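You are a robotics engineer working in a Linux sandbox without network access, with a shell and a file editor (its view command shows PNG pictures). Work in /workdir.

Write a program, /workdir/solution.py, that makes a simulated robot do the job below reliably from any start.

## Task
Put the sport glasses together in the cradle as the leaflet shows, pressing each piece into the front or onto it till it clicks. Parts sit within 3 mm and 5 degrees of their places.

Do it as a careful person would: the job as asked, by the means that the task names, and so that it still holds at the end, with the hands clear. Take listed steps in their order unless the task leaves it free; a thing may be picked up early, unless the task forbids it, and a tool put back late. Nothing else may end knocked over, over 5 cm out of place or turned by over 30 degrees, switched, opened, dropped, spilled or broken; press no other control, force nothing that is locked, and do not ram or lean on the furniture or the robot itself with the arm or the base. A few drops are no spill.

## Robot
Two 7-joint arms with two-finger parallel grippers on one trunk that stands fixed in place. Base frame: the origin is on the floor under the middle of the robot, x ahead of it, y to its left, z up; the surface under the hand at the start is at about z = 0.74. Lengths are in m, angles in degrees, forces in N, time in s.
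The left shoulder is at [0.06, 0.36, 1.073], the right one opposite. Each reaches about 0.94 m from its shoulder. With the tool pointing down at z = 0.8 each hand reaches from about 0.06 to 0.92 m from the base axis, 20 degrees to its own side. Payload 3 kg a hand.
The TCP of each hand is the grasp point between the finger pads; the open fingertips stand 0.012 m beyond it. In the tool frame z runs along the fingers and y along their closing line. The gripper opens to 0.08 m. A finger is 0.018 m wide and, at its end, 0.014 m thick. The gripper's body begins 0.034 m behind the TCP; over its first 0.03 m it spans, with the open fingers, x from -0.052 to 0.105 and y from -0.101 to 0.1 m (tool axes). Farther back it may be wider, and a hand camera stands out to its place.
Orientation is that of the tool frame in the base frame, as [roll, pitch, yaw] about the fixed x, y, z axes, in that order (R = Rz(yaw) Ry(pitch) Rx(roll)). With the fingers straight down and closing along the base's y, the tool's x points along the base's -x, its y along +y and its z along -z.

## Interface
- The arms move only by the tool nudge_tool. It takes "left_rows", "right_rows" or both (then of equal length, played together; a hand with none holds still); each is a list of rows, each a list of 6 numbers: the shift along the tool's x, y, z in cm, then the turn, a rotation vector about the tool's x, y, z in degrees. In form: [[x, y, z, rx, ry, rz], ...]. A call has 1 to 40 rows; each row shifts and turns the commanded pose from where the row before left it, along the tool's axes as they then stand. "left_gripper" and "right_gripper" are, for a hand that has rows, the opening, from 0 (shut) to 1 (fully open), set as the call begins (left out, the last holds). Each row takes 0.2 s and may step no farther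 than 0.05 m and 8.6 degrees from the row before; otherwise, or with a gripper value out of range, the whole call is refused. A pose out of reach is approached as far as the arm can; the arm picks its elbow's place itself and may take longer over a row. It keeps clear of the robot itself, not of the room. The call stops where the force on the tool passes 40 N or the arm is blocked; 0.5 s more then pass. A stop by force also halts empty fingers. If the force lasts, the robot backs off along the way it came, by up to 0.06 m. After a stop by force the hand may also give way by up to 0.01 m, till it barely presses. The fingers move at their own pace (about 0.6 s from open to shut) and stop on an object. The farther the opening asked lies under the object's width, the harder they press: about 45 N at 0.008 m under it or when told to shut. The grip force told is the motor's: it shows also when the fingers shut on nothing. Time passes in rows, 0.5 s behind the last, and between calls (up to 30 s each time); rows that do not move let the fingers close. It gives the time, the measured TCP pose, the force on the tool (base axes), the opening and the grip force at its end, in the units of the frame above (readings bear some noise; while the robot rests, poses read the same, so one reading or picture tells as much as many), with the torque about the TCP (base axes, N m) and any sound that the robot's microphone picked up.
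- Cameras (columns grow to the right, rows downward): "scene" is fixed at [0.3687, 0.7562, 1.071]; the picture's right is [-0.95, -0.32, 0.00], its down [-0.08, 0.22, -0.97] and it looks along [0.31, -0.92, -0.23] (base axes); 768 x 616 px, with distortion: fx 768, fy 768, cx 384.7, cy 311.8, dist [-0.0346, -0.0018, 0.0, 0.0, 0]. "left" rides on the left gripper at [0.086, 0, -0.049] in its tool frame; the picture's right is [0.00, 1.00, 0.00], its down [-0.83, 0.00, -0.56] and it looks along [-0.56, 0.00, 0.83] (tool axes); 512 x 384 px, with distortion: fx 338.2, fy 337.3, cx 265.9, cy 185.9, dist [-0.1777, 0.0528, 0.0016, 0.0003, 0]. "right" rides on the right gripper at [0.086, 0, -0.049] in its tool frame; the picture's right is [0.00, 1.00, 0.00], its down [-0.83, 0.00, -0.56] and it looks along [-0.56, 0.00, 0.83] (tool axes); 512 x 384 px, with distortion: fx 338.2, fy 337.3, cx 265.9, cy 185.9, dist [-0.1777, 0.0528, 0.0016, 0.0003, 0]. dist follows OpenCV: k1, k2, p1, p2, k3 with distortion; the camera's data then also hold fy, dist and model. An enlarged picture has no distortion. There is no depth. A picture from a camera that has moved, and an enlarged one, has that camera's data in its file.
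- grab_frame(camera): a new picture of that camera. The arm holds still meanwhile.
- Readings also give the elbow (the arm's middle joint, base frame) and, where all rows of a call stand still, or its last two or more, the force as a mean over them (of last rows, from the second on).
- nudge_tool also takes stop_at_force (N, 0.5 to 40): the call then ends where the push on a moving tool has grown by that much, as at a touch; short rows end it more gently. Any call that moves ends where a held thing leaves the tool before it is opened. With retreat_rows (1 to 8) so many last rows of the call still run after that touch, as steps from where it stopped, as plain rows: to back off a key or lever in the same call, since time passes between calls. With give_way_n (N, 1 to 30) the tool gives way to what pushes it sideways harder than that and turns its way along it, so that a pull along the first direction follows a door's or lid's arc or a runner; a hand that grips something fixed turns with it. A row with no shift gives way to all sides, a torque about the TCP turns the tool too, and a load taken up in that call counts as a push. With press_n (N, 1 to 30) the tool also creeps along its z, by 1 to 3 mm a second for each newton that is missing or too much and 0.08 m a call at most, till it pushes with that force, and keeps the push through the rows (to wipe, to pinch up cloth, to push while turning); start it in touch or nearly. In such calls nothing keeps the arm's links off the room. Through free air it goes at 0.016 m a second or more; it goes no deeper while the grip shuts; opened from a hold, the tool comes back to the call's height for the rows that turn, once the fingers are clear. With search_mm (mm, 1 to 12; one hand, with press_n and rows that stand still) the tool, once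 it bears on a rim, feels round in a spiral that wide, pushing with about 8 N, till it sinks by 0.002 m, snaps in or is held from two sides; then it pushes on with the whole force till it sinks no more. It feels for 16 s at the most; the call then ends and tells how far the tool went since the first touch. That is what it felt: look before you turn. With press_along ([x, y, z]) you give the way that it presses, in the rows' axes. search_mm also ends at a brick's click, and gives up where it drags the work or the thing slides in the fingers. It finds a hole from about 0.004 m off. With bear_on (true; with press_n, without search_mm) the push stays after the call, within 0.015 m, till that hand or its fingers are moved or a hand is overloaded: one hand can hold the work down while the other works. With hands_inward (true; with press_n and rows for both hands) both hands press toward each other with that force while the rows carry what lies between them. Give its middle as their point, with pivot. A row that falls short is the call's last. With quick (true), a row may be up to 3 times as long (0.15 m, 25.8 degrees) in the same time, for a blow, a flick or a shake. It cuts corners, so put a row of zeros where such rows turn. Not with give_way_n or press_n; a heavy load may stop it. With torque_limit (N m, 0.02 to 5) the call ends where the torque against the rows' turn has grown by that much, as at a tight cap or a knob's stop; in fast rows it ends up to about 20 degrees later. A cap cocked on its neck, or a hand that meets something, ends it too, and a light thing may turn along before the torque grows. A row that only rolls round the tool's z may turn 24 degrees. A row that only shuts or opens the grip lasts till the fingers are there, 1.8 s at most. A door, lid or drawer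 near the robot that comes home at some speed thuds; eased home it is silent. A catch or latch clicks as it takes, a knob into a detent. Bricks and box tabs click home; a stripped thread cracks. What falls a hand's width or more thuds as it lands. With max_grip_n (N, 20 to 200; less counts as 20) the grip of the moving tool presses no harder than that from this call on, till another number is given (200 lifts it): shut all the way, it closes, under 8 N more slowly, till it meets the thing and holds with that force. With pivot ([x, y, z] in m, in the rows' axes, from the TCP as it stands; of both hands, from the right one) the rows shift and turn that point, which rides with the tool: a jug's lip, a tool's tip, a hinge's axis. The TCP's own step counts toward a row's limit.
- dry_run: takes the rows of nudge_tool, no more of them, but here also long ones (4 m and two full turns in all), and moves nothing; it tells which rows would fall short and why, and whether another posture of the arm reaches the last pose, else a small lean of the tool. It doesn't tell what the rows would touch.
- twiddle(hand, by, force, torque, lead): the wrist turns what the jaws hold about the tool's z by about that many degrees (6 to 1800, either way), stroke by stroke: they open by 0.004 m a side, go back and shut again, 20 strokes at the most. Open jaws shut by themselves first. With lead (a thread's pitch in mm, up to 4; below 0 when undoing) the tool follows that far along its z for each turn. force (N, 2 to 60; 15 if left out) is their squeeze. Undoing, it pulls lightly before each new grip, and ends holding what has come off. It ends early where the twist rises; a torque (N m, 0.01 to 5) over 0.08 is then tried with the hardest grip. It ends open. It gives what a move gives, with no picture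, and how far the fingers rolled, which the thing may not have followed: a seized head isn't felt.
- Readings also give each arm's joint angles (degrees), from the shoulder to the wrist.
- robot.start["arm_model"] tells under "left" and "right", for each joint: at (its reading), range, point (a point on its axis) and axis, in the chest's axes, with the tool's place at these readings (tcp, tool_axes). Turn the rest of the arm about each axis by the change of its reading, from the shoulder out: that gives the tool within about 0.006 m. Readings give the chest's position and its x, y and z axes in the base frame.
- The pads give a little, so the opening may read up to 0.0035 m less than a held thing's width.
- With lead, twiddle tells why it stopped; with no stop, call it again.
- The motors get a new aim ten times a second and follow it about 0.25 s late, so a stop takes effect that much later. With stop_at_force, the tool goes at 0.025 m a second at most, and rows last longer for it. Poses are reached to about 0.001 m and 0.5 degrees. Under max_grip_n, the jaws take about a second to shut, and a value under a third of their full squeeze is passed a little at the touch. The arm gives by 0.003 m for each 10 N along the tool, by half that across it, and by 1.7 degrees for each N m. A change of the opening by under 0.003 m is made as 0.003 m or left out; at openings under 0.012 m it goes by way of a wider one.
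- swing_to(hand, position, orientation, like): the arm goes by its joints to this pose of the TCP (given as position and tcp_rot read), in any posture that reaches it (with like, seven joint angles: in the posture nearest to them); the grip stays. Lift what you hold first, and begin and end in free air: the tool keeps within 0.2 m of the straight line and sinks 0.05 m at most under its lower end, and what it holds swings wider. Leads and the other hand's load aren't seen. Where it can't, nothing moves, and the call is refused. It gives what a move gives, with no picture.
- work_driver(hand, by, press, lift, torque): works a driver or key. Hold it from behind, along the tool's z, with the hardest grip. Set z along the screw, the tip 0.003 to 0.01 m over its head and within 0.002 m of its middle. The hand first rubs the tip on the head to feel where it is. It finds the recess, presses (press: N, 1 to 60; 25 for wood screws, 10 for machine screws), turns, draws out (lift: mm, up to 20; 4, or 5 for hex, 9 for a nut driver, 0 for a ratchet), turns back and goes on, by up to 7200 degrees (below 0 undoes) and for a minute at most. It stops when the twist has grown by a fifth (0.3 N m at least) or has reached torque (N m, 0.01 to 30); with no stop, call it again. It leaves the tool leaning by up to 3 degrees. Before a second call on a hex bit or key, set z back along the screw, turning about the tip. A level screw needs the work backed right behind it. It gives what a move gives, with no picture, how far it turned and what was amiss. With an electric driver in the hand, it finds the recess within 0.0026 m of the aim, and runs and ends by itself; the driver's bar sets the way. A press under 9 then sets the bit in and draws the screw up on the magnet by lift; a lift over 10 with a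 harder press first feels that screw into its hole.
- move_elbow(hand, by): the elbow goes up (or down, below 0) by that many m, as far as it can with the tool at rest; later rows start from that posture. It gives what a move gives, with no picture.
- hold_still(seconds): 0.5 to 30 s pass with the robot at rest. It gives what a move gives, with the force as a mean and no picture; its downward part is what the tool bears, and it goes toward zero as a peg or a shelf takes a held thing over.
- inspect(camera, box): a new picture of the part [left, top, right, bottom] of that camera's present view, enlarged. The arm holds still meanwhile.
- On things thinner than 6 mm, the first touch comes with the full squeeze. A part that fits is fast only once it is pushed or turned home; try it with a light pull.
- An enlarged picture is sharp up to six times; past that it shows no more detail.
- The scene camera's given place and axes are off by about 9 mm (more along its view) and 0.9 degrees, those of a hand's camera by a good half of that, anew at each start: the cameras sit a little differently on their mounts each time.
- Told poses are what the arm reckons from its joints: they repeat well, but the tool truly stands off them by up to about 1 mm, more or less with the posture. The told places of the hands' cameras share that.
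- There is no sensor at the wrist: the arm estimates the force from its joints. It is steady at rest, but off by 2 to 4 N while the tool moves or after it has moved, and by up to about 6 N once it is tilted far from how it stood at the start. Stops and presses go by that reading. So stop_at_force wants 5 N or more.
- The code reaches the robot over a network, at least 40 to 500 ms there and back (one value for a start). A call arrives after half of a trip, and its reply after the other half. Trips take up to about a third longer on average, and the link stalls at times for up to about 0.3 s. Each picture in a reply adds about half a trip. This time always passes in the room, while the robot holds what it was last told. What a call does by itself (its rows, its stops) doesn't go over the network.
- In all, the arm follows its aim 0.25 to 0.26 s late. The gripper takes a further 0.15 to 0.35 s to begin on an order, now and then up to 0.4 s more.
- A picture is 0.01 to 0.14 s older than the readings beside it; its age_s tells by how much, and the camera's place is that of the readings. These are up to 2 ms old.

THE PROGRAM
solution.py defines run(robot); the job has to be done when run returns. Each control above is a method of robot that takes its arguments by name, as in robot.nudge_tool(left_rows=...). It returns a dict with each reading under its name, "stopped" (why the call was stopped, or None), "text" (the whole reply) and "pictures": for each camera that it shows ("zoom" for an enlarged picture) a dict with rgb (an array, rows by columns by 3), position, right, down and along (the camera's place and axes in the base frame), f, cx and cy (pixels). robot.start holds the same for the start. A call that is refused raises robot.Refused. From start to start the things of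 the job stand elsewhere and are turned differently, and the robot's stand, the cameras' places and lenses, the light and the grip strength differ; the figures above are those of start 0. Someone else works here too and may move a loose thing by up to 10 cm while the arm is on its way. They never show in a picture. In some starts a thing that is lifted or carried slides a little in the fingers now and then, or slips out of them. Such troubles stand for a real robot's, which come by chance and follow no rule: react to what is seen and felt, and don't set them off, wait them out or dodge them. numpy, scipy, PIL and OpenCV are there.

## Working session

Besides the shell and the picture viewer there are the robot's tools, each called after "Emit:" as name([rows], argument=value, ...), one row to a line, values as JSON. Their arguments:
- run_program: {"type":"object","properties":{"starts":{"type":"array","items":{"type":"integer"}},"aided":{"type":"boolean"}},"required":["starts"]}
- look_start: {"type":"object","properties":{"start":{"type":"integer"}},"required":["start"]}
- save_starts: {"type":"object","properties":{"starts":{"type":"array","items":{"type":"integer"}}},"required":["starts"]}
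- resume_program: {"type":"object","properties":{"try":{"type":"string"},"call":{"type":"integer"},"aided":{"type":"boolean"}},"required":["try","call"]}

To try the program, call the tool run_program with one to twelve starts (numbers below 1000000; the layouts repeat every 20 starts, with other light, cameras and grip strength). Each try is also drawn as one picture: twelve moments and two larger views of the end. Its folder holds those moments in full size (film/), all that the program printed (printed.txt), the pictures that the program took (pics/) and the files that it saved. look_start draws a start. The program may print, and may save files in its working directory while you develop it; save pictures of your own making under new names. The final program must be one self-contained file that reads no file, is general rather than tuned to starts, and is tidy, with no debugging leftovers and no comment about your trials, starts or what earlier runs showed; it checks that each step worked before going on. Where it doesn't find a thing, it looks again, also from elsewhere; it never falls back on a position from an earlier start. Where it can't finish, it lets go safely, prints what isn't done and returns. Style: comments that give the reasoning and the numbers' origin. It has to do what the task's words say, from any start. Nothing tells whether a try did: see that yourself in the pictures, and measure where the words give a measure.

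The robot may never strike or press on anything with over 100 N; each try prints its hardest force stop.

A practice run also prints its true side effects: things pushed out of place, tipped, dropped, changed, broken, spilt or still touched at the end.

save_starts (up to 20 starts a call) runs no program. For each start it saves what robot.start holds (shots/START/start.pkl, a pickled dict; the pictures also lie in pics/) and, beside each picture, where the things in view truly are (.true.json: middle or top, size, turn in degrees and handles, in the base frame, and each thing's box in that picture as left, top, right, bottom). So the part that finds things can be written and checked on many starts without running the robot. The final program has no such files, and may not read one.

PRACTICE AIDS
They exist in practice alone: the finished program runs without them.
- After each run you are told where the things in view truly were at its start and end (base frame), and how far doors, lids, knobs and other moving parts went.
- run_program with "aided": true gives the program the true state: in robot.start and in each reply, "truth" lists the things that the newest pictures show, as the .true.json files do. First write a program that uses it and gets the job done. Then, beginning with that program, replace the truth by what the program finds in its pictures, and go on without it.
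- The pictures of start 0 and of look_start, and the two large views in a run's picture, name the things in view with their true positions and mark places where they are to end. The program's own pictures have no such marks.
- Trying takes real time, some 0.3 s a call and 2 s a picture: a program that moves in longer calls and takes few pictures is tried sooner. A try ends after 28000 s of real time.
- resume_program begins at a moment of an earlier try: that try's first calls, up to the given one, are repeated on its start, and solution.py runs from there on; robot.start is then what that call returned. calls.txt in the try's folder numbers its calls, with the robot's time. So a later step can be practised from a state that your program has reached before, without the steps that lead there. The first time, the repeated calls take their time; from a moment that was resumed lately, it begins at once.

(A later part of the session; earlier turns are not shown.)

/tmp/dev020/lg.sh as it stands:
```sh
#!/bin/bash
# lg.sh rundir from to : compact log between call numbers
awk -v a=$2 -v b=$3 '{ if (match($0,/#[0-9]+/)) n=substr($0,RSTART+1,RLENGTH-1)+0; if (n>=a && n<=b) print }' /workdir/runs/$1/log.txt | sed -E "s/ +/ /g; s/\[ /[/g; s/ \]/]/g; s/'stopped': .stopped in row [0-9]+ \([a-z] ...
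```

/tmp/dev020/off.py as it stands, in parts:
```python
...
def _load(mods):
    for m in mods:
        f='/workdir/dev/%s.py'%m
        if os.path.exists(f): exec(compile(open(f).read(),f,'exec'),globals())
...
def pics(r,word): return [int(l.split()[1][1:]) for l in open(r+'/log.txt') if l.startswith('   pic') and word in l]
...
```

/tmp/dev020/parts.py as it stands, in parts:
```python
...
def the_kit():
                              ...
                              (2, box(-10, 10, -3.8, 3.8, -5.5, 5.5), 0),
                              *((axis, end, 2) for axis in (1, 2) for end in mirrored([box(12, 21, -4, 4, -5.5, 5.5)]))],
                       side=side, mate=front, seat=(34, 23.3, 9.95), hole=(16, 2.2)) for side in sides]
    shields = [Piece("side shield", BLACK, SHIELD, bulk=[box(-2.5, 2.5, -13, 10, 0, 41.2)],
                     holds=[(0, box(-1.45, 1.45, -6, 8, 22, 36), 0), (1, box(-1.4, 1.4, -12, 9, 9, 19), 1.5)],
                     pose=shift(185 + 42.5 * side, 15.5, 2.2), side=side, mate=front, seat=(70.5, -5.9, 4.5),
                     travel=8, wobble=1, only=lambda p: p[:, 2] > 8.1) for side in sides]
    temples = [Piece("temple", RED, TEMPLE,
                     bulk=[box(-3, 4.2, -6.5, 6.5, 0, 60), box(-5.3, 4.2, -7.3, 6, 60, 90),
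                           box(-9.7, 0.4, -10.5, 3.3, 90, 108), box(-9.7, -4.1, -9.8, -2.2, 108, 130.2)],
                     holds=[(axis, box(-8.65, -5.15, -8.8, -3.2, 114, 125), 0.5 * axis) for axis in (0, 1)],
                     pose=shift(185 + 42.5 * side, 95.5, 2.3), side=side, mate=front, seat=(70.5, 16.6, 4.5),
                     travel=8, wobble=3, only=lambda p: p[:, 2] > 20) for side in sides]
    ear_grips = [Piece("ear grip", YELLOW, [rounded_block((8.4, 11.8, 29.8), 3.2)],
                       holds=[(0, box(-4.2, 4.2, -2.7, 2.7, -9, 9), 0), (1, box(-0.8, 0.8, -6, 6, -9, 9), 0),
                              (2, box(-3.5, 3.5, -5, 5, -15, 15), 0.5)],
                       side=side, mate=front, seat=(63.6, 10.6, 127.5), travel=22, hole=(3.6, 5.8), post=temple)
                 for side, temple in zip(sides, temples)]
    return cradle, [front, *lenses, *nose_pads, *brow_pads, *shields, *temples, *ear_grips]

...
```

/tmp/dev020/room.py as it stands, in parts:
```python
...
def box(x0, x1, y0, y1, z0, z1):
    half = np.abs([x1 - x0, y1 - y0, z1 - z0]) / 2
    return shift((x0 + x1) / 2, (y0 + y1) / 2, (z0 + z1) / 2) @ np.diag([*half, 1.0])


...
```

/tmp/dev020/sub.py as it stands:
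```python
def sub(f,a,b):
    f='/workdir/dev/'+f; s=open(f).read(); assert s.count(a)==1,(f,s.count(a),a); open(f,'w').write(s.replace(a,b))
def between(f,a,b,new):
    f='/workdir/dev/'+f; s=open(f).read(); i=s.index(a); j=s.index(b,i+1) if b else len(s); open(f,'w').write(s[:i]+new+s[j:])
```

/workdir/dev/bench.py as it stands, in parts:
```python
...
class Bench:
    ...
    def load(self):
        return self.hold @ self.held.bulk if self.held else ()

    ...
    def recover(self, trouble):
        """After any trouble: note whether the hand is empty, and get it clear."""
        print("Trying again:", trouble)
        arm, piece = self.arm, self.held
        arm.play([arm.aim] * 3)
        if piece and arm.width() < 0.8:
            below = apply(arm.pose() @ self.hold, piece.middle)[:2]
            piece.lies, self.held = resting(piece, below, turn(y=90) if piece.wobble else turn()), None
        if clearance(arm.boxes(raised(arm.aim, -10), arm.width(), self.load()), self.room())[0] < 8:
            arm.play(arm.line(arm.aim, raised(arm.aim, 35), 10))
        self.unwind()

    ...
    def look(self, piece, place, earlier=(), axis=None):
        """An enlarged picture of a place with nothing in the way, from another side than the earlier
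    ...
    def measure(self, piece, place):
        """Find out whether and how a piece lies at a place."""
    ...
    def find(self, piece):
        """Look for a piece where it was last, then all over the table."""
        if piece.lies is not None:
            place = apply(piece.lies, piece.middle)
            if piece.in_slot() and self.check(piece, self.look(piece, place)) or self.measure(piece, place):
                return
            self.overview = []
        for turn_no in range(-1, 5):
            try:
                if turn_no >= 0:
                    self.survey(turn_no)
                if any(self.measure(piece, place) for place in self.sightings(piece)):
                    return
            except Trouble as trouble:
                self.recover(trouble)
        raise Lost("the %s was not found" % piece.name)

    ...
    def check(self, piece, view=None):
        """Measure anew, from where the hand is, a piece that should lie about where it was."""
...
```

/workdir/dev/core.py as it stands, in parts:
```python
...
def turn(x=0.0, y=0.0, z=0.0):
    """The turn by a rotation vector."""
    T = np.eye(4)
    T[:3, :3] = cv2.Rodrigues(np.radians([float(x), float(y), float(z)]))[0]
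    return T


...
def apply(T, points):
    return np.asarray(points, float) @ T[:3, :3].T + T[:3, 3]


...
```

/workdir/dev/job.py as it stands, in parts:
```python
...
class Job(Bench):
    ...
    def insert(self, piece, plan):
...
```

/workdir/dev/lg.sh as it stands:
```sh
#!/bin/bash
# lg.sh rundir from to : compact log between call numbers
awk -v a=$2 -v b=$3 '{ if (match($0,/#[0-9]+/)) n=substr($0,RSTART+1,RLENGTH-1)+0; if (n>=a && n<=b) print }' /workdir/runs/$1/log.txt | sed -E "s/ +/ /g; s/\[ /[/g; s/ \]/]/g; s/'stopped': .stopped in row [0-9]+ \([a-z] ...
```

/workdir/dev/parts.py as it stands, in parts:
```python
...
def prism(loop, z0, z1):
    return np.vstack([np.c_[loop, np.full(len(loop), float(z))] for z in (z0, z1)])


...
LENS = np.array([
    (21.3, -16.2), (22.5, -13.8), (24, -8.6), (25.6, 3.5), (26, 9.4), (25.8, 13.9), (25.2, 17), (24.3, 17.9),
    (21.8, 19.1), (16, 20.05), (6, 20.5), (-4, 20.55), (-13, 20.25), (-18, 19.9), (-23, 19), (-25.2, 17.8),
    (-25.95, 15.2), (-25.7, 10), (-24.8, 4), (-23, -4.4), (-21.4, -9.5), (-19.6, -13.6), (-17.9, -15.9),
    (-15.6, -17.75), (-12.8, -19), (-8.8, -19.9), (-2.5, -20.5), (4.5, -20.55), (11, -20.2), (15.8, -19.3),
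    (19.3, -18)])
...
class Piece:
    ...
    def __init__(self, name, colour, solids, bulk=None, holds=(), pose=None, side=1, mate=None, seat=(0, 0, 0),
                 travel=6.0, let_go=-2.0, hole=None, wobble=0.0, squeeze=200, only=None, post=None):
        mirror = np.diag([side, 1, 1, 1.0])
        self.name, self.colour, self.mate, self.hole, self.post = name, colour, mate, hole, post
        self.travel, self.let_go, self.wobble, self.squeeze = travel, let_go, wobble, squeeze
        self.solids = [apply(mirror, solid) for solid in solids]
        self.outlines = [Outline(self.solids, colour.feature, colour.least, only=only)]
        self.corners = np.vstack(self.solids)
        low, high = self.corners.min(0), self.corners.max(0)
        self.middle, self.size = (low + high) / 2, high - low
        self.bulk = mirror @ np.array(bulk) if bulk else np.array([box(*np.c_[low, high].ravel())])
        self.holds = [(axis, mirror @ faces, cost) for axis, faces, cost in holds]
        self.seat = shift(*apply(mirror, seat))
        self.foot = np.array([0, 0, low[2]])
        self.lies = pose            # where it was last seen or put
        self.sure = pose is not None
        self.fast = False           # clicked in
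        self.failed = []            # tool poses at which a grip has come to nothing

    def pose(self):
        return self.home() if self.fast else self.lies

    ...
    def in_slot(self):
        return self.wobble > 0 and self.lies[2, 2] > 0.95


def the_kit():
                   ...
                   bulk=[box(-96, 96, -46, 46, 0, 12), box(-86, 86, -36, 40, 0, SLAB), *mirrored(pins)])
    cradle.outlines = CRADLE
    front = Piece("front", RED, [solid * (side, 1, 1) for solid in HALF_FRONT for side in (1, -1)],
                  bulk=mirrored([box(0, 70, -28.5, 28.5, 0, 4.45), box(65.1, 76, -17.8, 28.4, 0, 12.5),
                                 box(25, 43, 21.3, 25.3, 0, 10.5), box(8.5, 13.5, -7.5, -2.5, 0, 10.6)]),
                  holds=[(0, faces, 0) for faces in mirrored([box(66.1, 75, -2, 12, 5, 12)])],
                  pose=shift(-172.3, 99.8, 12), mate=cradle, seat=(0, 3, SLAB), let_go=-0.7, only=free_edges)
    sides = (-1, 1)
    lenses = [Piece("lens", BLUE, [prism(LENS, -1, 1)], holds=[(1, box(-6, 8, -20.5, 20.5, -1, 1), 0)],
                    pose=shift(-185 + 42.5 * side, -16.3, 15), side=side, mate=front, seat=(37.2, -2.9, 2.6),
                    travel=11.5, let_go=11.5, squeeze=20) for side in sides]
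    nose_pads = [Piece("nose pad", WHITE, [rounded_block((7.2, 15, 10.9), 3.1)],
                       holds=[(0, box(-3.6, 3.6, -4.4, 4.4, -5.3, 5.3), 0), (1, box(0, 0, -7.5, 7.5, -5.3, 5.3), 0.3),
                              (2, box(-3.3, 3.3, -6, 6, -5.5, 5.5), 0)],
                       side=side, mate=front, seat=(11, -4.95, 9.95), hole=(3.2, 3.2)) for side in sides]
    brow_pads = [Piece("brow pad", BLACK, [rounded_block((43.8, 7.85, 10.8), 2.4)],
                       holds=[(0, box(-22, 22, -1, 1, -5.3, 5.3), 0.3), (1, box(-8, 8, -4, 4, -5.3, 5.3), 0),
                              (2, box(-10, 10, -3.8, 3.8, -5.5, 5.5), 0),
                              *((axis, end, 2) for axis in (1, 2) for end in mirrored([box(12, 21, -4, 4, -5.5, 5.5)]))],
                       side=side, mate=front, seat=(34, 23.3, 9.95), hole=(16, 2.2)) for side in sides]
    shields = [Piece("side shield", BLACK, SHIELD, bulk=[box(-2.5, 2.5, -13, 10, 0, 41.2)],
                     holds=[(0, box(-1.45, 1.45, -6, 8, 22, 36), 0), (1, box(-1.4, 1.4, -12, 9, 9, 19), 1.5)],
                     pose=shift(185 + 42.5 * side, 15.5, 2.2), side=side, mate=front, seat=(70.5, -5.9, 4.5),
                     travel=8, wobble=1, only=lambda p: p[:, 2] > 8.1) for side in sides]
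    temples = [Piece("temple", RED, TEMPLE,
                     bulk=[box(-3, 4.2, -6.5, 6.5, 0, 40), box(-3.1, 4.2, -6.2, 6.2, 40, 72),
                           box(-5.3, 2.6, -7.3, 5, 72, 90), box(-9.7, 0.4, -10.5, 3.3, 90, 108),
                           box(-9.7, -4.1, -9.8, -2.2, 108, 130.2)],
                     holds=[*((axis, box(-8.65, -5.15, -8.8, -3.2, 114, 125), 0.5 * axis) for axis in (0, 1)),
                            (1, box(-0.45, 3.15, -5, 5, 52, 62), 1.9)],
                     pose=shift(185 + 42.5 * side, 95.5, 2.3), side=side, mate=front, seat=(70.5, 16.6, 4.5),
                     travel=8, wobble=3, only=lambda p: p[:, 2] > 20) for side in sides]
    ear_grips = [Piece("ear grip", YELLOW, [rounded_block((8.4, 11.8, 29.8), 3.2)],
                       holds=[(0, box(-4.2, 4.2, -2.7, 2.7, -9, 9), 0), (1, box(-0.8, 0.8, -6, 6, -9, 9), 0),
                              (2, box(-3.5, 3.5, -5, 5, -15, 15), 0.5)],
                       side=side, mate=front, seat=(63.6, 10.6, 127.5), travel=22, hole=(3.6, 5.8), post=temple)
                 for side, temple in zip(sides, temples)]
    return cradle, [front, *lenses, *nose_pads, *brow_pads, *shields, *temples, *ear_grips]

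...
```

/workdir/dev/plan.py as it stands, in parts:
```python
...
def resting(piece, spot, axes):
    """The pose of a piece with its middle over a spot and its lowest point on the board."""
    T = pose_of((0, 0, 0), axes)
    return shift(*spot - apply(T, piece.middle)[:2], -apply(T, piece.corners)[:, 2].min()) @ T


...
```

Emit:
run_program(starts=[1,2,3,4,7,8,11,13], aided=true)

```text
start 1: the program ran to its end; ended at 1511 s after 789 calls; force stops 0; side effects: none; picture: runs/025_start1/film.png
truly, at the start (base frame, m): frame front middle [0.812, 0.248, 0.767], turned -92.0 degrees; left mirror lens middle [0.695, 0.222, 0.764], turned -92.0 degrees; nose pad middle [0.522, 0.306, 0.753], turned -151.0 degrees; brow pad middle [0.627, -0.001, 0.753], turned -39.0 degrees; side shield middle [0.713, -0.15, 0.772], turned -92.0 degrees; left sport temple middle [0.793, -0.146, 0.816], turned -92.0 degrees; ear grip middle [0.533, -0.126, 0.753], turned 82.0 degrees; right mirror lens middle [0.697, 0.306, 0.764], turned -92.0 degrees; nose pad middle [0.5, 0.082, 0.745], turned 161.0 degrees; brow pad middle [0.613, 0.133, 0.753], turned 94.0 degrees; side shield middle [0.716, -0.064, 0.772], turned -92.0 degrees; right sport temple middle [0.795, -0.072, 0.816], turned -92.0 degrees; ear grip middle [0.487, -0.076, 0.744], turned -102.0 degrees; brown mailer left front ear middle [0.546, -0.316, 0.741], turned to -0.0 degrees (shut 90.0, open 0.0); nose rest middle [0.748, 0.451, 0.776], turned -92.0 degrees; brown mailer left inner wall middle [0.637, -0.24, 0.741], turned to 0.0 degrees (shut 90.0, open 0.0)
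truly, at the end (base frame, m): frame front middle [0.71, 0.078, 0.769], turned -92.0 degrees; left mirror lens middle [0.695, 0.222, 0.764], turned -92.0 degrees; nose pad middle [0.706, 0.089, 0.774], turned 88.0 degrees; brow pad middle [0.732, 0.043, 0.774], turned -92.0 degrees; side shield middle [0.714, -0.15, 0.772], turned -92.0 degrees; left sport temple middle [0.793, -0.146, 0.816], turned -92.0 degrees; ear grip middle [0.533, -0.127, 0.753], turned 84.0 degrees; right mirror lens middle [0.697, 0.306, 0.764], turned -92.0 degrees; nose pad middle [0.705, 0.067, 0.774], turned -92.0 degrees; brow pad middle [0.734, 0.111, 0.774], turned -91.0 degrees; side shield middle [0.716, -0.064, 0.772], turned -92.0 degrees; right sport temple middle [0.795, -0.073, 0.816], turned -92.0 degrees; ear grip middle [0.487, -0.076, 0.744], turned -102.0 degrees
truly, parts that move: brown mailer left front ear turns from 90 (shut) to 0 (open) degrees: -0 at the start, -0 to -0 on the way, -0 at the end; brown mailer left inner wall turns from 90 (shut) to 0 (open) degrees: 0 at the start, 0 to 0 on the way, 0 at the end; brown mailer left lid wing turns from 90 (shut) to 0 (open) degrees: 0 at the start, 0 to 0 on the way, 0 at the end; brown mailer left back ear turns from 90 (shut) to 0 (open) degrees: 0 at the start, 0 to 0 on the way, 0 at the end; brown mailer lid turns from 90 (shut) to 0 (open) degrees: -0 at the start, -0 to -0 on the way, -0 at the end; brown mailer left wall top turns from 90 (shut) to 0 (open) degrees: 0 at the start, 0 to 0 on the way, 0 at the end
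DROP nose pad pick 198
Trying again: the nose pad slipped out
DROP nose pad check_hold 382
Trying again: the nose pad slipped out
Trying again: the nose pad is not where it was
DROP brow pad pick 560
Trying again: the brow pad slipped out
DROP brow pad check_hold 740
Trying again: the brow pad slipped out
calls 789 real 1364 --nnbb------

start 2: the program ran to its end; ended at 1023 s after 686 calls; force stops 0; side effects: none; picture: runs/025_start2/film.png
truly, at the start (base frame, m): frame front middle [0.791, 0.183, 0.767], turned -97.0 degrees; left mirror lens middle [0.673, 0.168, 0.764], turned -97.0 degrees; nose pad middle [0.549, -0.048, 0.753], turned -24.0 degrees; brow pad middle [0.482, -0.112, 0.753], turned 178.0 degrees; side shield middle [0.659, -0.204, 0.772], turned -97.0 degrees; left sport temple middle [0.738, -0.207, 0.816], turned -97.0 degrees; ear grip middle [0.781, -0.156, 0.753], turned 75.0 degrees; right mirror lens middle [0.683, 0.252, 0.764], turned -97.0 degrees; nose pad middle [0.699, 0.205, 0.753], turned 21.0 degrees; brow pad middle [0.481, 0.0, 0.753], turned -81.0 degrees; side shield middle [0.669, -0.118, 0.772], turned -97.0 degrees; right sport temple middle [0.747, -0.133, 0.816], turned -97.0 degrees; ear grip middle [0.571, -0.136, 0.753], turned -128.0 degrees; brown mailer left wall top middle [0.571, -0.321, 0.741], turned to 0.0 degrees (shut 90.0, open 0.0); brown mailer left outer wall middle [0.567, -0.356, 0.741], turned to -0.0 degrees (shut 90.0, open 0.0); brown mailer left inner wall middle [0.575, -0.287, 0.741], turned to 0.0 degrees (shut 90.0, open 0.0)
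truly, at the end (base frame, m): frame front middle [0.675, 0.024, 0.769], turned -97.0 degrees; left mirror lens middle [0.673, 0.168, 0.764], turned -97.0 degrees; nose pad middle [0.549, -0.048, 0.753], turned -33.0 degrees; brow pad middle [0.703, 0.055, 0.775], turned -97.0 degrees; side shield middle [0.659, -0.204, 0.772], turned -97.0 degrees; left sport temple middle [0.738, -0.207, 0.816], turned -97.0 degrees; ear grip middle [0.781, -0.156, 0.753], turned 78.0 degrees; right mirror lens middle [0.683, 0.252, 0.764], turned -97.0 degrees; nose pad middle [0.672, 0.046, 0.769], turned -89.0 degrees; brow pad middle [0.481, 0.0, 0.753], turned -81.0 degrees; side shield middle [0.669, -0.118, 0.772], turned -97.0 degrees; right sport temple middle [0.747, -0.134, 0.816], turned -97.0 degrees; ear grip middle [0.571, -0.136, 0.753], turned -131.0 degrees
truly, parts that move: brown mailer left wall top turns from 90 (shut) to 0 (open) degrees: 0 at the start, 0 to 0 on the way, 0 at the end; brown mailer left outer wall turns from 90 (shut) to 0 (open) degrees: -0 at the start, -0 to -0 on the way, -0 at the end; brown mailer left inner wall turns from 90 (shut) to 0 (open) degrees: 0 at the start, 0 to 0 on the way, 0 at the end; brown mailer left lid wing turns from 90 (shut) to 0 (open) degrees: 0 at the start, 0 to 0 on the way, 0 at the end; brown mailer left back ear turns from 90 (shut) to 0 (open) degrees: 0 at the start, 0 to 0 on the way, 0 at the end; brown mailer left front ear turns from 90 (shut) to 0 (open) degrees: -0 at the start, -0 to -0 on the way, -0 at the end
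DROP nose pad insert 261
Trying again: the nose pad slipped out
LOST the nose pad was not found 514
DROP brow pad insert 576
Trying again: the brow pad slipped out
LOST the brow pad was not found 682
calls 686 real 779 ------------

start 3: the program ran to its end; ended at 258 s after 162 calls; force stops 0; side effects: none; picture: runs/025_start3/film.png
truly, at the start (base frame, m): frame front middle [0.691, 0.15, 0.767], turned -93.0 degrees; left mirror lens middle [0.573, 0.127, 0.764], turned -93.0 degrees; nose pad middle [0.502, -0.067, 0.753], turned -35.0 degrees; brow pad middle [0.462, -0.011, 0.753], turned -68.0 degrees; side shield middle [0.581, -0.245, 0.772], turned -93.0 degrees; left sport temple middle [0.661, -0.244, 0.816], turned -93.0 degrees; ear grip middle [0.405, -0.098, 0.753], turned -53.0 degrees; right mirror lens middle [0.578, 0.212, 0.764], turned -93.0 degrees; nose pad middle [0.639, 0.255, 0.744], turned -121.0 degrees; brow pad middle [0.696, -0.118, 0.753], turned -64.0 degrees; side shield middle [0.586, -0.159, 0.772], turned -93.0 degrees; right sport temple middle [0.665, -0.169, 0.816], turned -93.0 degrees; ear grip middle [0.639, -0.333, 0.744], turned 71.0 degrees; brown mailer left inner wall middle [0.502, -0.333, 0.741], turned to 0.0 degrees (shut 90.0, open 0.0); brown mailer left wall top middle [0.5, -0.367, 0.741], turned to 0.0 degrees (shut 90.0, open 0.0); brown mailer left outer wall middle [0.498, -0.402, 0.741], turned to -0.0 degrees (shut 90.0, open 0.0)
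truly, at the end (base frame, m): frame front middle [0.584, -0.017, 0.769], turned -93.0 degrees; left mirror lens middle [0.573, 0.127, 0.764], turned -93.0 degrees; nose pad middle [0.502, -0.067, 0.753], turned -43.0 degrees; brow pad middle [0.462, -0.011, 0.753], turned -68.0 degrees; side shield middle [0.581, -0.245, 0.772], turned -93.0 degrees; left sport temple middle [0.661, -0.243, 0.816], turned -93.0 degrees; ear grip middle [0.405, -0.098, 0.753], turned -55.0 degrees; right mirror lens middle [0.583, 0.02, 0.766], turned -93.0 degrees; nose pad middle [0.639, 0.255, 0.744], turned -121.0 degrees; brow pad middle [0.696, -0.118, 0.753], turned -64.0 degrees; side shield middle [0.586, -0.159, 0.772], turned -93.0 degrees; right sport temple middle [0.665, -0.17, 0.816], turned -93.0 degrees; ear grip middle [0.639, -0.333, 0.744], turned 71.0 degrees
truly, parts that move: brown mailer left inner wall turns from 90 (shut) to 0 (open) degrees: 0 at the start, 0 to 0 on the way, 0 at the end; brown mailer left wall top turns from 90 (shut) to 0 (open) degrees: 0 at the start, 0 to 0 on the way, 0 at the end; brown mailer left outer wall turns from 90 (shut) to 0 (open) degrees: -0 at the start, -0 to -0 on the way, -0 at the end
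DROP front pick 64
Trying again: the front slipped out
DROP lens insert 133
Trying again: the lens slipped out
calls 162 real 233 l-----------

start 4: the program ran to its end; ended at 317 s after 196 calls; force stops 0; side effects: none; picture: runs/025_start4/film.png
truly, at the start (base frame, m): frame front middle [0.636, 0.267, 0.767], turned -92.0 degrees; left mirror lens middle [0.52, 0.241, 0.764], turned -92.0 degrees; nose pad middle [0.685, 0.001, 0.744], turned -84.0 degrees; brow pad middle [0.416, -0.212, 0.746], turned -155.0 degrees; side shield middle [0.539, -0.13, 0.772], turned -92.0 degrees; left sport temple middle [0.618, -0.127, 0.816], turned -92.0 degrees; ear grip middle [0.325, -0.02, 0.744], turned -88.0 degrees; right mirror lens middle [0.522, 0.326, 0.764], turned -92.0 degrees; nose pad middle [0.371, 0.054, 0.753], turned -32.0 degrees; brow pad middle [0.619, -0.023, 0.753], turned -3.0 degrees; side shield middle [0.541, -0.044, 0.772], turned -92.0 degrees; right sport temple middle [0.62, -0.052, 0.816], turned -92.0 degrees; ear grip middle [0.622, -0.182, 0.749], turned -92.0 degrees; brown mailer left lid wing middle [0.561, -0.277, 0.741], turned to 0.0 degrees (shut 90.0, open 0.0); glazing cradle middle [0.532, 0.098, 0.759], turned -92.0 degrees; brown mailer tuck flap middle [0.678, -0.351, 0.741], turned to -0.0 degrees (shut 90.0, open 0.0)
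truly, at the end (base frame, m): frame front middle [0.535, 0.097, 0.769], turned -90.0 degrees; left mirror lens middle [0.532, 0.06, 0.766], turned -90.0 degrees; nose pad middle [0.685, 0.001, 0.744], turned -84.0 degrees; brow pad middle [0.416, -0.212, 0.746], turned -155.0 degrees; side shield middle [0.539, -0.13, 0.772], turned -92.0 degrees; left sport temple middle [0.618, -0.126, 0.816], turned -92.0 degrees; ear grip middle [0.325, -0.02, 0.744], turned -88.0 degrees; right mirror lens middle [0.522, 0.326, 0.764], turned -92.0 degrees; nose pad middle [0.371, 0.054, 0.753], turned -39.0 degrees; brow pad middle [0.619, -0.023, 0.753], turned -3.0 degrees; side shield middle [0.541, -0.044, 0.772], turned -92.0 degrees; right sport temple middle [0.62, -0.053, 0.816], turned -92.0 degrees; ear grip middle [0.622, -0.182, 0.749], turned -92.0 degrees
truly, parts that move: brown mailer left lid wing turns from 90 (shut) to 0 (open) degrees: 0 at the start, 0 to 0 on the way, 0 at the end; brown mailer tuck flap turns from 90 (shut) to 0 (open) degrees: -0 at the start, -0 to -0 on the way, -0 at the end; brown mailer left inner wall turns from 90 (shut) to 0 (open) degrees: 0 at the start, 0 to 0 on the way, 0 at the end
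DROP front check_hold 66
Trying again: the front slipped out
DROP lens pick 132
Trying again: the lens slipped out
calls 196 real 284 -l----------

start 7: the program ran to its end; ended at 1053 s after 694 calls; force stops 0; side effects: none; picture: runs/025_start7/film.png
truly, at the start (base frame, m): frame front middle [0.763, 0.226, 0.767], turned -85.0 degrees; left mirror lens middle [0.65, 0.186, 0.764], turned -85.0 degrees; nose pad middle [0.758, -0.034, 0.753], turned 19.0 degrees; brow pad middle [0.608, -0.119, 0.753], turned -122.0 degrees; side shield middle [0.712, -0.181, 0.772], turned -85.0 degrees; left sport temple middle [0.791, -0.168, 0.816], turned -85.0 degrees; ear grip middle [0.711, -0.159, 0.753], turned 127.0 degrees; right mirror lens middle [0.643, 0.27, 0.764], turned -85.0 degrees; nose pad middle [0.602, 0.013, 0.753], turned -23.0 degrees; brow pad middle [0.634, -0.313, 0.747], turned 164.0 degrees; side shield middle [0.705, -0.095, 0.772], turned -85.0 degrees; right sport temple middle [0.784, -0.093, 0.816], turned -85.0 degrees; ear grip middle [0.741, 0.086, 0.753], turned -53.0 degrees; brown mailer left inner wall middle [0.618, -0.319, 0.741], turned to 0.0 degrees (shut 90.0, open 0.0); brown mailer left wall top middle [0.619, -0.353, 0.741], turned to 0.0 degrees (shut 90.0, open 0.0); glasses job board middle [0.654, 0.043, 0.754], turned -85.0 degrees
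truly, at the end (base frame, m): frame front middle [0.682, 0.045, 0.769], turned -85.0 degrees; left mirror lens middle [0.65, 0.186, 0.764], turned -85.0 degrees; nose pad middle [0.758, -0.034, 0.753], turned 18.0 degrees; brow pad middle [0.608, -0.119, 0.753], turned -122.0 degrees; side shield middle [0.555, -0.036, 0.77], turned -85.0 degrees; left sport temple middle [0.791, -0.167, 0.816], turned -85.0 degrees; ear grip middle [0.711, -0.159, 0.753], turned 133.0 degrees; right mirror lens middle [0.643, 0.27, 0.764], turned -85.0 degrees; nose pad middle [0.602, 0.013, 0.753], turned -27.0 degrees; brow pad middle [0.634, -0.313, 0.747], turned 164.0 degrees; side shield middle [0.705, -0.095, 0.772], turned -85.0 degrees; right sport temple middle [0.784, -0.094, 0.816], turned -85.0 degrees; ear grip middle [0.741, 0.086, 0.753], turned -56.0 degrees
truly, parts that move: brown mailer left inner wall turns from 90 (shut) to 0 (open) degrees: 0 at the start, 0 to 0 on the way, 0 at the end; brown mailer left wall top turns from 90 (shut) to 0 (open) degrees: 0 at the start, 0 to 0 on the way, 0 at the end; brown mailer left outer wall turns from 90 (shut) to 0 (open) degrees: -0 at the start, -0 to -0 on the way, -0 at the end; brown mailer left back ear turns from 90 (shut) to 0 (open) degrees: 0 at the start, 0 to 0 on the way, 0 at the end
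Trying again: the front did not go in
DROP side shield pick 147
Trying again: the side shield slipped out
LOST the side shield was not found 408
DROP side shield check_hold 429
Trying again: the side shield slipped out
LOST the side shield was not found 689
calls 694 real 786 ------------

start 8: the program ran to its end; ended at 1813 s after 1003 calls; force stops 2, the hardest at 40 N; side effects: none; picture: runs/025_start8/film.png
truly, at the start (base frame, m): frame front middle [0.706, 0.237, 0.767], turned -92.0 degrees; left mirror lens middle [0.589, 0.212, 0.764], turned -92.0 degrees; nose pad middle [0.509, -0.074, 0.753], turned -32.0 degrees; brow pad middle [0.502, 0.126, 0.753], turned 93.0 degrees; side shield middle [0.605, -0.16, 0.772], turned -92.0 degrees; left sport temple middle [0.684, -0.157, 0.816], turned -92.0 degrees; ear grip middle [0.782, -0.174, 0.744], turned -58.0 degrees; right mirror lens middle [0.592, 0.296, 0.764], turned -92.0 degrees; nose pad middle [0.595, 0.259, 0.753], turned 22.0 degrees; brow pad middle [0.712, -0.024, 0.753], turned 35.0 degrees; side shield middle [0.608, -0.074, 0.772], turned -92.0 degrees; right sport temple middle [0.687, -0.082, 0.816], turned -92.0 degrees; ear grip middle [0.698, 0.116, 0.753], turned -44.0 degrees; brown mailer left inner wall middle [0.528, -0.25, 0.741], turned to 0.0 degrees (shut 90.0, open 0.0); brown mailer left wall top middle [0.526, -0.284, 0.741], turned to 0.0 degrees (shut 90.0, open 0.0); brown mailer left back ear middle [0.614, -0.331, 0.741], turned to 0.0 degrees (shut 90.0, open 0.0)
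truly, at the end (base frame, m): frame front middle [0.602, 0.062, 0.769], turned -93.0 degrees; left mirror lens middle [0.589, 0.206, 0.764], turned -92.0 degrees; nose pad middle [0.506, -0.081, 0.753], turned -34.0 degrees; brow pad middle [0.502, 0.12, 0.753], turned 93.0 degrees; side shield middle [0.599, -0.169, 0.772], turned -93.0 degrees; left sport temple middle [0.493, 0.071, 0.752], turned -91.0 degrees; ear grip middle [0.782, -0.174, 0.744], turned -58.0 degrees; right mirror lens middle [0.593, 0.29, 0.764], turned -92.0 degrees; nose pad middle [0.597, 0.251, 0.753], turned 23.0 degrees; brow pad middle [0.71, -0.033, 0.753], turned 34.0 degrees; side shield middle [0.604, -0.083, 0.772], turned -93.0 degrees; right sport temple middle [0.677, -0.094, 0.815], turned -93.0 degrees; ear grip middle [0.698, 0.107, 0.753], turned -46.0 degrees
truly, parts that move: brown mailer left inner wall turns from 90 (shut) to 0 (open) degrees: 0 at the start, 0 to 0 on the way, 0 at the end; brown mailer left wall top turns from 90 (shut) to 0 (open) degrees: 0 at the start, 0 to 0 on the way, 0 at the end; brown mailer left back ear turns from 90 (shut) to 0 (open) degrees: 0 at the start, 0 to 0 on the way, 0 at the end; brown mailer left lid wing turns from 90 (shut) to 0 (open) degrees: 0 at the start, 0 to 0 on the way, 0 at the end
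DROP temple pick 99
Trying again: the temple slipped out
LOST the temple was not found 191
DROP temple check_hold 213
Trying again: the temple slipped out
Trying again: the temple did not click
Trying again: the temple did not click
Trying again: the temple did not click
Trying again: the temple did not click
Trying again: the temple did not click
Trying again: the temple did not click
Trying again: the temple did not click
Trying again: the temple has slid too far in the jaws
Trying again: the temple has slid too far in the jaws
Trying again: the temple has slid too far in the jaws
Trying again: the temple has slid too far in the jaws
Trying again: the temple has slid too far in the jaws
LOST the temple could not be fitted 990
calls 1003 real 3083 ------------

start 11: the program ran to its end; ended at 715 s after 430 calls; force stops 0; side effects: none; picture: runs/025_start11/film.png
truly, at the start (base frame, m): frame front middle [0.803, 0.229, 0.767], turned -92.0 degrees; left mirror lens middle [0.686, 0.204, 0.764], turned -92.0 degrees; nose pad middle [0.536, 0.285, 0.753], turned 17.0 degrees; brow pad middle [0.782, -0.271, 0.744], turned -118.0 degrees; side shield middle [0.701, -0.167, 0.772], turned -92.0 degrees; left sport temple middle [0.78, -0.165, 0.816], turned -92.0 degrees; ear grip middle [0.821, 0.03, 0.753], turned -12.0 degrees; right mirror lens middle [0.689, 0.289, 0.764], turned -92.0 degrees; nose pad middle [0.782, 0.068, 0.753], turned 29.0 degrees; brow pad middle [0.837, -0.27, 0.744], turned 103.0 degrees; side shield middle [0.704, -0.081, 0.772], turned -92.0 degrees; right sport temple middle [0.783, -0.09, 0.816], turned -92.0 degrees; ear grip middle [0.631, 0.167, 0.753], turned 114.0 degrees; brown mailer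 left front ear middle [0.532, -0.331, 0.741], turned to -0.0 degrees (shut 90.0, open 0.0); glazing cradle middle [0.696, 0.061, 0.759], turned -92.0 degrees; glasses job board middle [0.671, 0.062, 0.754], turned -92.0 degrees
truly, at the end (base frame, m): frame front middle [0.699, 0.061, 0.769], turned -92.0 degrees; left mirror lens middle [0.686, 0.204, 0.764], turned -92.0 degrees; nose pad middle [0.536, 0.285, 0.753], turned 16.0 degrees; brow pad middle [0.782, -0.271, 0.744], turned -118.0 degrees; side shield middle [0.701, -0.167, 0.772], turned -93.0 degrees; left sport temple middle [0.781, -0.164, 0.816], turned -92.0 degrees; ear grip middle [0.821, 0.03, 0.753], turned -13.0 degrees; right mirror lens middle [0.689, 0.289, 0.764], turned -92.0 degrees; nose pad middle [0.782, 0.068, 0.753], turned 29.0 degrees; brow pad middle [0.837, -0.27, 0.744], turned 103.0 degrees; side shield middle [0.704, -0.081, 0.772], turned -92.0 degrees; right sport temple middle [0.783, -0.09, 0.816], turned -92.0 degrees; ear grip middle [0.631, 0.167, 0.753], turned 120.0 degrees
truly, parts that move: brown mailer left front ear turns from 90 (shut) to 0 (open) degrees: -0 at the start, -0 to -0 on the way, -0 at the end; brown mailer left inner wall turns from 90 (shut) to 0 (open) degrees: 0 at the start, 0 to 0 on the way, 0 at the end; brown mailer left wall top turns from 90 (shut) to 0 (open) degrees: 0 at the start, 0 to 0 on the way, 0 at the end; brown mailer left back ear turns from 90 (shut) to 0 (open) degrees: 0 at the start, 0 to 0 on the way, 0 at the end; brown mailer left lid wing turns from 90 (shut) to 0 (open) degrees: 0 at the start, 0 to 0 on the way, 0 at the end; brown mailer lid turns from 90 (shut) to 0 (open) degrees: -0 at the start, -0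 to -0 on the way, -0 at the end
DROP side shield pick 101
Trying again: the side shield slipped out
LOST the side shield was not found 324
DROP temple pick 344
Trying again: the temple slipped out
LOST the temple was not found 425
calls 430 real 530 ------------

start 13: the program ran to its end; ended at 679 s after 352 calls; force stops 0; side effects: none; picture: runs/025_start13/film.png
truly, at the start (base frame, m): frame front middle [0.757, 0.081, 0.767], turned -93.0 degrees; left mirror lens middle [0.64, 0.058, 0.764], turned -93.0 degrees; nose pad middle [0.579, 0.047, 0.753], turned 34.0 degrees; brow pad middle [0.812, -0.22, 0.744], turned -77.0 degrees; side shield middle [0.652, -0.314, 0.772], turned -93.0 degrees; left sport temple middle [0.731, -0.312, 0.816], turned -93.0 degrees; ear grip middle [0.572, -0.01, 0.753], turned 150.0 degrees; right mirror lens middle [0.644, 0.142, 0.764], turned -93.0 degrees; nose pad middle [0.459, 0.144, 0.749], turned 177.0 degrees; brow pad middle [0.422, -0.334, 0.744], turned -85.0 degrees; side shield middle [0.656, -0.228, 0.772], turned -93.0 degrees; right sport temple middle [0.735, -0.238, 0.816], turned -93.0 degrees; ear grip middle [0.757, -0.079, 0.753], turned 19.0 degrees; nose rest middle [0.697, 0.286, 0.776], turned -93.0 degrees; nose rest middle [0.757, 0.283, 0.776], turned -93.0 degrees; brown mailer left inner wall middle [0.574, -0.403, 0.741], turned to 0.0 degrees (shut 90.0, open 0.0)
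truly, at the end (base frame, m): frame front middle [0.652, -0.085, 0.769], turned -94.0 degrees; left mirror lens middle [0.576, -0.119, 0.75], turned -93.0 degrees; nose pad middle [0.579, 0.047, 0.753], turned 29.0 degrees; brow pad middle [0.812, -0.22, 0.744], turned -77.0 degrees; side shield middle [0.652, -0.314, 0.772], turned -93.0 degrees; left sport temple middle [0.731, -0.312, 0.816], turned -93.0 degrees; ear grip middle [0.572, -0.01, 0.753], turned 158.0 degrees; right mirror lens middle [0.652, -0.048, 0.766], turned -94.0 degrees; nose pad middle [0.459, 0.144, 0.749], turned 177.0 degrees; brow pad middle [0.422, -0.334, 0.744], turned -85.0 degrees; side shield middle [0.656, -0.228, 0.772], turned -93.0 degrees; right sport temple middle [0.735, -0.238, 0.816], turned -93.0 degrees; ear grip middle [0.757, -0.079, 0.753], turned 18.0 degrees
truly, parts that move: brown mailer left inner wall turns from 90 (shut) to 0 (open) degrees: 0 at the start, 0 to 0 on the way, 0 at the end
DROP lens pick 97
Trying again: the lens slipped out
DROP lens check_hold 173
Trying again: the lens slipped out
Trying again: no grip on the lens is free
Trying again: no grip on the lens is free
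Trying again: no grip on the lens is free
Trying again: no grip on the lens is free
Trying again: no grip on the lens is free
Trying again: no grip on the lens is free
Trying again: no grip on the lens is free
Trying again: no grip on the lens is free
Trying again: no grip on the lens is free
Trying again: no grip on the lens is free
Trying again: no grip on the lens is free
Trying again: no grip on the lens is free
Trying again: no grip on the lens is free
LOST the lens could not be fitted 347
calls 352 real 682 l-----------
```

```bash
cd /workdir
python3 - <<'EOF'
import pickle
for r in ('7','11','2','8'):
    F=pickle.load(open('/workdir/runs/025_start%s/fits.pkl'%r,'rb')); D={}
    for f in F:
        if f[1]=='measure': D.setdefault((f[0][-1],f[2]),[]).append(f[4])
    print(r,' '.join('%s/%s:%.2f,%.2f'%(k[0][1:],k[1],max(v[:8]),max(v[8:])) for k,v in D.items()))
EOF
grep -E "^< measure" runs/025_start7/log.txt | sed -E "s/ +/ /g" | uniq | cut -c1-120| head -8;  grep -E "^< measure" runs/025_start2/log.txt | sed -E "s/ +/ /g" | uniq | cut -c1-120 | tail -8; n=$(grep "> lay_in front" runs/025_start7/log.txt | head -1 | grep -o '[0-9]*$'); dev/lg.sh 025_start7 $((n-4)) $((n+6)) | grep -v "fit check_hold"
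```

```text
7 0098/0:0.96,0.97 0184/7:0.47,0.49 0188/7:0.44,0.53 0192/7:0.51,0.50 0204/7:0.48,0.51 0210/7:0.47,0.51 0214/7:0.45,0.47 0234/7:0.53,0.52 0241/7:0.47,0.55 0245/7:0.44,0.52 0267/7:0.47,0.51 0272/7:0.45,0.51 0276/7:0.53,0.49 0288/7:0.48,0.50 0295/7:0.47,0.51 0299/7:0.46,0.47 0323/7:0.51,0.48 0327/7:0.46,0.53 0331/7:0.50,0.50 0343/7:0.47,0.53 0349/7:0.50,0.52 0353/7:0.46,0.51 0378/7:0.49,0.49 0382/7:0.47,0.53 0386/7:0.51,0.50 0398/7:0.48,0.53 0404/7:0.47,0.52 0408/7:0.46,0.49 0466/8:0.47,0.52 0471/8:0.45,0.51 0475/8:0.53,0.49 0487/8:0.47,0.52 0493/8:0.47,0.52 0497/8:0.46,0.48 0517/8:0.53,0.52 0524/8:0.48,0.55 0528/8:0.44,0.52 0548/8:0.48,0.53 0554/8:0.48,0.51 0558/8:0.45,0.49 0572/8:0.47,0.46 0576/8:0.47,0.53 0580/8:0.50,0.50 0602/8:0.47,0.52 0607/8:0.45,0.52 0611/8:0.54,0.49 0623/8:0.47,0.52 0630/8:0.48,0.53 0634/8:0.45,0.49 0659/8:0.49,0.46 0663/8:0.45,0.53 0667/8:0.49,0.50 0679/8:0.47,0.53 0685/8:0.48,0.52 0689/8:0.45,0.49
11 0134/8:0.55,0.53 0138/8:0.55,0.61 0142/8:0.55,0.58 0154/8:0.46,0.54 0158/8:0.47,0.54 0162/8:0.46,0.57 0196/8:0.54,0.51 0200/8:0.53,0.59 0204/8:0.55,0.58 0216/8:0.45,0.57 0220/8:0.45,0.55 0224/8:0.47,0.52 0246/8:0.54,0.51 0250/8:0.53,0.60 0254/8:0.56,0.57 0266/8:0.45,0.57 0270/8:0.45,0.48 0274/8:0.47,0.54 0296/8:0.54,0.51 0300/8:0.56,0.61 0304/8:0.58,0.58 0316/8:0.47,0.53 0320/8:0.46,0.47 0324/8:0.45,0.57
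2 0062/3:0.94,0.93 0074/4:0.92,0.94 0086/5:0.98,0.99 0098/6:0.99,0.99 0110/11:0.99,0.99 0124/12:0.92,0.93 0196/3:0.93,0.95 0235/3:0.96,0.96 0294/3:0.21,0.26 0306/3:0.40,0.37 0312/3:0.30,0.32 0324/3:0.27,0.32 0346/3:0.42,0.43 0395/3:0.23,0.49 0399/3:0.31,0.32 0418/3:0.30,0.26 0440/3:0.40,0.38 0446/3:0.28,0.32 0458/3:0.29,0.30 0480/3:0.43,0.47 0502/3:0.31,0.30 0514/3:0.31,0.38 0557/5:1.00,1.00
8 0230/10:0.89,0.92
< measure True [-170.78 99.81 11.6 0. 0. -0.42] TRUE-est [-0.1 0.1 -0.1] tilt 0 yaw -0
< measure False [121. 14.63 1.45 0. 90. 0. ] TRUE-est [ 0.7 -0.1 21.3] tilt 0 yaw -0
< measure False [121. 14.63 1.45 0. 90. 0. ] TRUE-est [ 0.3 0.5 21.4] tilt 0 yaw -0
< measure False [121. 14.63 1.45 0. 90. 0. ] TRUE-est [ 0.7 -0.1 21.3] tilt 0 yaw -0
< measure False [121. 14.63 1.45 0. 90. 0. ] TRUE-est [ 0.3 0.5 21.4] tilt 0 yaw -0
< measure False [121. 14.63 1.45 0. 90. 0. ] TRUE-est [ 0.7 -0.1 21.3] tilt 0 yaw -0
< measure False [121. 14.63 1.45 0. 90. 0. ] TRUE-est [ 0.3 0.5 21.4] tilt 0 yaw -0
< measure False [121. 14.63 1.45 0. 90. 0. ] TRUE-est [ 0.7 -0.1 21.3] tilt 0 yaw -0
< measure False [-11.6 -1.87 5.45 0. 0. 0. ] TRUE-est [-9.9 -1.5 14.1] tilt 121 yaw 8
< measure False [-11.6 -1.87 5.45 0. 0. 0. ] TRUE-est [-10.6 -1.9 14. ] tilt 121 yaw 8
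< measure False [-11.6 -1.87 5.45 0. 0. 0. ] TRUE-est [-9.9 -1.5 14.1] tilt 121 yaw 8
< measure False [-11.6 -1.87 5.45 0. 0. 0. ] TRUE-est [-10.6 -1.9 14. ] tilt 121 yaw 8
< measure True [ -79.25 -153.84 5.03 0. 0. -45.57] TRUE-est [-0.2 -0.5 -0.5] tilt 0 yaw -45
< measure False [-34.35 26.1 5.4 0. 0. 0. ] TRUE-est [-0.8 -0.3 20. ] tilt 0 yaw 0
< measure False [-34.35 26.1 5.4 0. 0. 0. ] TRUE-est [ 0.4 0.3 20.1] tilt 0 yaw -0
< measure False [-34.35 26.1 5.4 0. 0. 0. ] TRUE-est [-0.8 -0.3 20. ] tilt 0 yaw 0
 #66 l move 11 to [70.55 -133.41 78.67 0 0 0.] err [0.3 -0.1 -0.2] F [-0.1 -0.1 0.8] w 8.0 35.0 
 pic p0067 left check_hold
< check_hold None [-171.73 99.63 12 0 0 -0.11] TRUE-est [0 1.1 0.] tilt 0 yaw -0
 #69 l move 8 to [70.58 8.12 78.62 -0.13 -0.05 0.08] err [-1 -0.2 -0.4] F [0.3 -0.2 1.7] w 8.0 35.3 
> check cradle #69
 pic p0070 left check
 fit check p0070 by [0.09 -1.4 0 0 0 0.03] share 0.96
< check True [0.09 -1.4 0 0 0 0.03] TRUE-est [0.6 1.3 2.8] tilt 0 yaw -0
> lay_in front #70
SEAT [70.66 6.75 33.62 -0.11 -0.05 0.08]
 #71 l move 6 to [70.66 6.75 53.62 -0.11 -0.05 0.08] err [-0.3 0.4 0.6] F [1 -0.4 1.3] w 8.0 34.9 
 #72 l move 6 to [70.9 6.41 47.12 -0.11 0.08 0.08] err [-0.2 0.4 -0.1] F [0.5 0.1 1.5] w 8.0 34.8 
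 #73 l move 5 to [70.76 6.38 44.81 -0.11 0.02 0.1] err [0.3 0.6 0.4] F [0.6 0.2 1.6] w 8.0 35.0 
 #74 l move 6 to [70.4 6.21 41.9 -0.11 -0.02 0.12] err [0.5 0.7 -0.6] F [0.7 0 1.6] w 8.0 34.6 
 #75 l touch 16 to [70.2 6.17 29.19 -0.11 -0.06 0.13] err [0.5 0.6 8.4] F [0.5 -0.6 1.3] w 8.0 35.1 f8.0 {STOP}
<! lay_in Trouble('the front did not go in')
<! insert Trouble('the front did not go in')
> recover front #75
 #76 l recover 3 to [70.4 6.29 37.56 -0.11 -0.06 0.13] err [0.3 0.6 0.2] F [0.4 -0.8 1.9] w 8.0 34.7 
```

```bash
cd /workdir; dev/lg.sh 025_start8 230 282 150 | grep -v " move \| pic \| jaws \|dry" | head -60; grep -n "its limit" runs/025_start8/log.txt | cut -c1-150
```

```text
> pick temple #231
 #234 r go 3 to [23.31 -177.69 141.78 -30.02 -18 0.02] err [-0.2 0 0.1] F [-0.2 -2 -1.] w 22.1 0.0 
> check temple #235
 fit check p0236 by [-1.37 0.92 0 0 0 0.31] share 0.89
< check True [66.99 -103.66 -0.5 1.86 -86.03 -0.42] TRUE-est [-1.4 -0.5 1.3] tilt 86 yaw 1
 #240 r touch 11 to [8.09 -105.14 11.36 91.01 35.91 1.38] err [-0.4 0 3.9] F [-1.8 -1.2 0.9] w 22.1 0.1 f5.0 {STOP}
 #244 r touch 11 to [7.69 -105.03 35.28 91 35.95 1.36] err [0 -1.3 0.2] F [-2.6 -2.3 -2.6] w 9.4 30.5 f10.0 
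< pick True [66.99 -103.66 -0.5 1.86 -86.03 -0.42] 
> insert temple #245
> check_hold temple #245
 fit check_hold p0248 by [-1.18 -1.07 0.18 -0.98 1.2 0.] share 0.83
 fit check_hold p0248 by [-1.19 -1.07 0.19 -0.99 1.21 0.] share 0.83
 fit check_hold p0248 by [-1.19 -1.08 0.19 -1 1.21 0.] share 0.83
 fit check_hold p0248 by [-1.18 -1.07 0.18 -0.98 1.2 0.] share 0.83
 fit check_hold p0248 by [5.84 -0.66 0.69 -0.53 -2.19 0.09] share 0.93
 fit check_hold p0248 by [6.83 -0.61 0.65 -0.49 -5.28 0.04] share 0.93
 fit check_hold p0248 by [5.78 -0.66 0.68 -0.54 -2.13 0.07] share 0.92
 fit check_hold p0248 by [5.84 -0.66 0.69 -0.54 -2.21 0.1] share 0.93
< check_hold None [66.99 -103.66 -0.5 1.86 -86.03 -0.42] TRUE-est [2.1 -0.5 0.3] tilt 1 yaw 1
> check front #250
 fit check p0251 by [3.4 0.19 0 0 0 0.17] share 0.86
< check True [3.18 3.08 14 0 0 0.06] TRUE-est [-2.4 -0.2 -0.5] tilt 0 yaw 0
> feel_in temple #251
SEAT [85.96 19.81 78.9 90.07 -48.8 0.98]
 #256 r touch 22 to [86.11 19.82 72.86 90.12 -48.72 1.03] err [-0.4 0.2 14.8] F [-0.4 -0.4 -0.5] w 9.4 30.0 f8.0 {STOP}
 #262 r touch 21 to [86.43 18.89 72.78 89.9 -48.53 1.31] err [-1.6 0.9 13.5] F [-1.4 -1.9 0.2] w 9.4 30.0 f8.0 {STOP}
 #268 r touch 22 to [86.08 20.67 72.44 90.03 -48.61 1.06] err [-0.9 0.7 17.4] F [-0.7 -1.5 3.4] w 9.4 29.9 f8.0 {STOP}
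 #274 r touch 19 to [86.87 20.6 78.89 90.1 -48.78 0.94] err [-2 -0.1 10.4] F [-4.7 -0.2 1.3] w 9.4 30.0 f8.0 {STOP}
 #280 r touch 20 to [85.61 20.3 77.76 90.31 -48.82 0.96] err [-1.3 0.5 10.1] F [-0.9 -0.5 0.3] w 9.4 30.5 f8.0 {STOP}
537:   #423 t=714 r touch 20 to [ 87.74  18.16  76.55  90.2  -49.13   1.38] err [-0.5  0.3 13.7] F [-0.1 -0.5  1.7] w 9.4 30.1 {'stop_at_force': 8.0} 
932:   #762 t=1361 r touch 20 to [ 91.51  16.27  77.2   89.54 -49.64   1.53] err [ 0.7  1.1 13. ] F [ 0.1 -0.7 -1.9] w 9.4 30.6 {'stop_at_force': 8.0}
```

```bash
cd /workdir/dev; cat > /tmp/ed4.py <<'EOF'
import sys; sys.path.insert(0,'/workdir/dev')
from sub import *
sub('parts.py','''                     bulk=[box(-3, 4.2, -6.5, 6.5, 0, 40), box(-3.1, 4.2, -6.2, 6.2, 40, 72),
                           box(-5.3, 2.6, -7.3, 5, 72, 90), box(-9.7, 0.4, -10.5, 3.3, 90, 108),
                           box(-9.7, -4.1, -9.8, -2.2, 108, 130.2)],
                     holds=[*((axis, box(-8.65, -5.15, -8.8, -3.2, 114, 125), 0.5 * axis) for axis in (0, 1)),
                            (1, box(-0.45, 3.15, -5, 5, 52, 62), 1.9)],
''','''                     bulk=[box(-3, 4.2, -6.5, 6.5, 0, 60), box(-5.3, 4.2, -7.3, 6, 60, 90),
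                           box(-9.7, 0.4, -10.5, 3.3, 90, 108), box(-9.7, -4.1, -9.8, -2.2, 108, 130.2)],
                     holds=[(axis, box(-8.65, -5.15, -8.8, -3.2, 114, 125), 0.5 * axis) for axis in (0, 1)],
''')
sub('parts.py','''[prism(LENS, -1, 1)], holds=[(1, box(-6, 8, -20.5, 20.5, -1, 1), 0)],
''','''[prism(LENS, -1, 1)],
                    holds=[(1, box(-6, 8, -20.5, 20.5, -1, 1), 0), (0, box(-25.9, 25.9, 9, 15, -1, 1), 2)],
''')
sub('parts.py','''        self.fast = False           # clicked in
''','''        self.fell = None            # the spot over which it was missed from the hand
        self.fast = False           # clicked in
''')
sub('bench.py','''            below = apply(arm.pose() @ self.hold, piece.middle)[:2]
            piece.lies, self.held = resting(piece, below, turn(y=90) if piece.wobble else turn()), None
''','''            piece.fell, self.held = np.r_[apply(arm.pose() @ self.hold, piece.middle)[:2], 10], None
''')
between('bench.py','        """Look for a piece where it was last','        for turn_no in range(-1, 5):','''        """Look for a piece where it was last and where it may have fallen, then all over the table."""
        if piece.lies is not None:
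            last = apply(piece.lies, piece.middle)
            if piece.in_slot() and self.check(piece, self.look(piece, last)):
                return
            if any(self.measure(piece, place) for place in (last, piece.fell) if place is not None):
                return
            self.overview = []
''')
EOF
python3 /tmp/ed4.py; python3 - <<'EOF'
import sys; sys.path.insert(0,'/workdir/dev')
from off import *
for s,a,b in ((7,429,450),(2,576,600),(8,99,118)): print([n for n in pics('/workdir/runs/025_start%d'%s,'look') if a<n<b])
EOF
```

```text
[438, 442]
[585, 589]
[108, 112]
```

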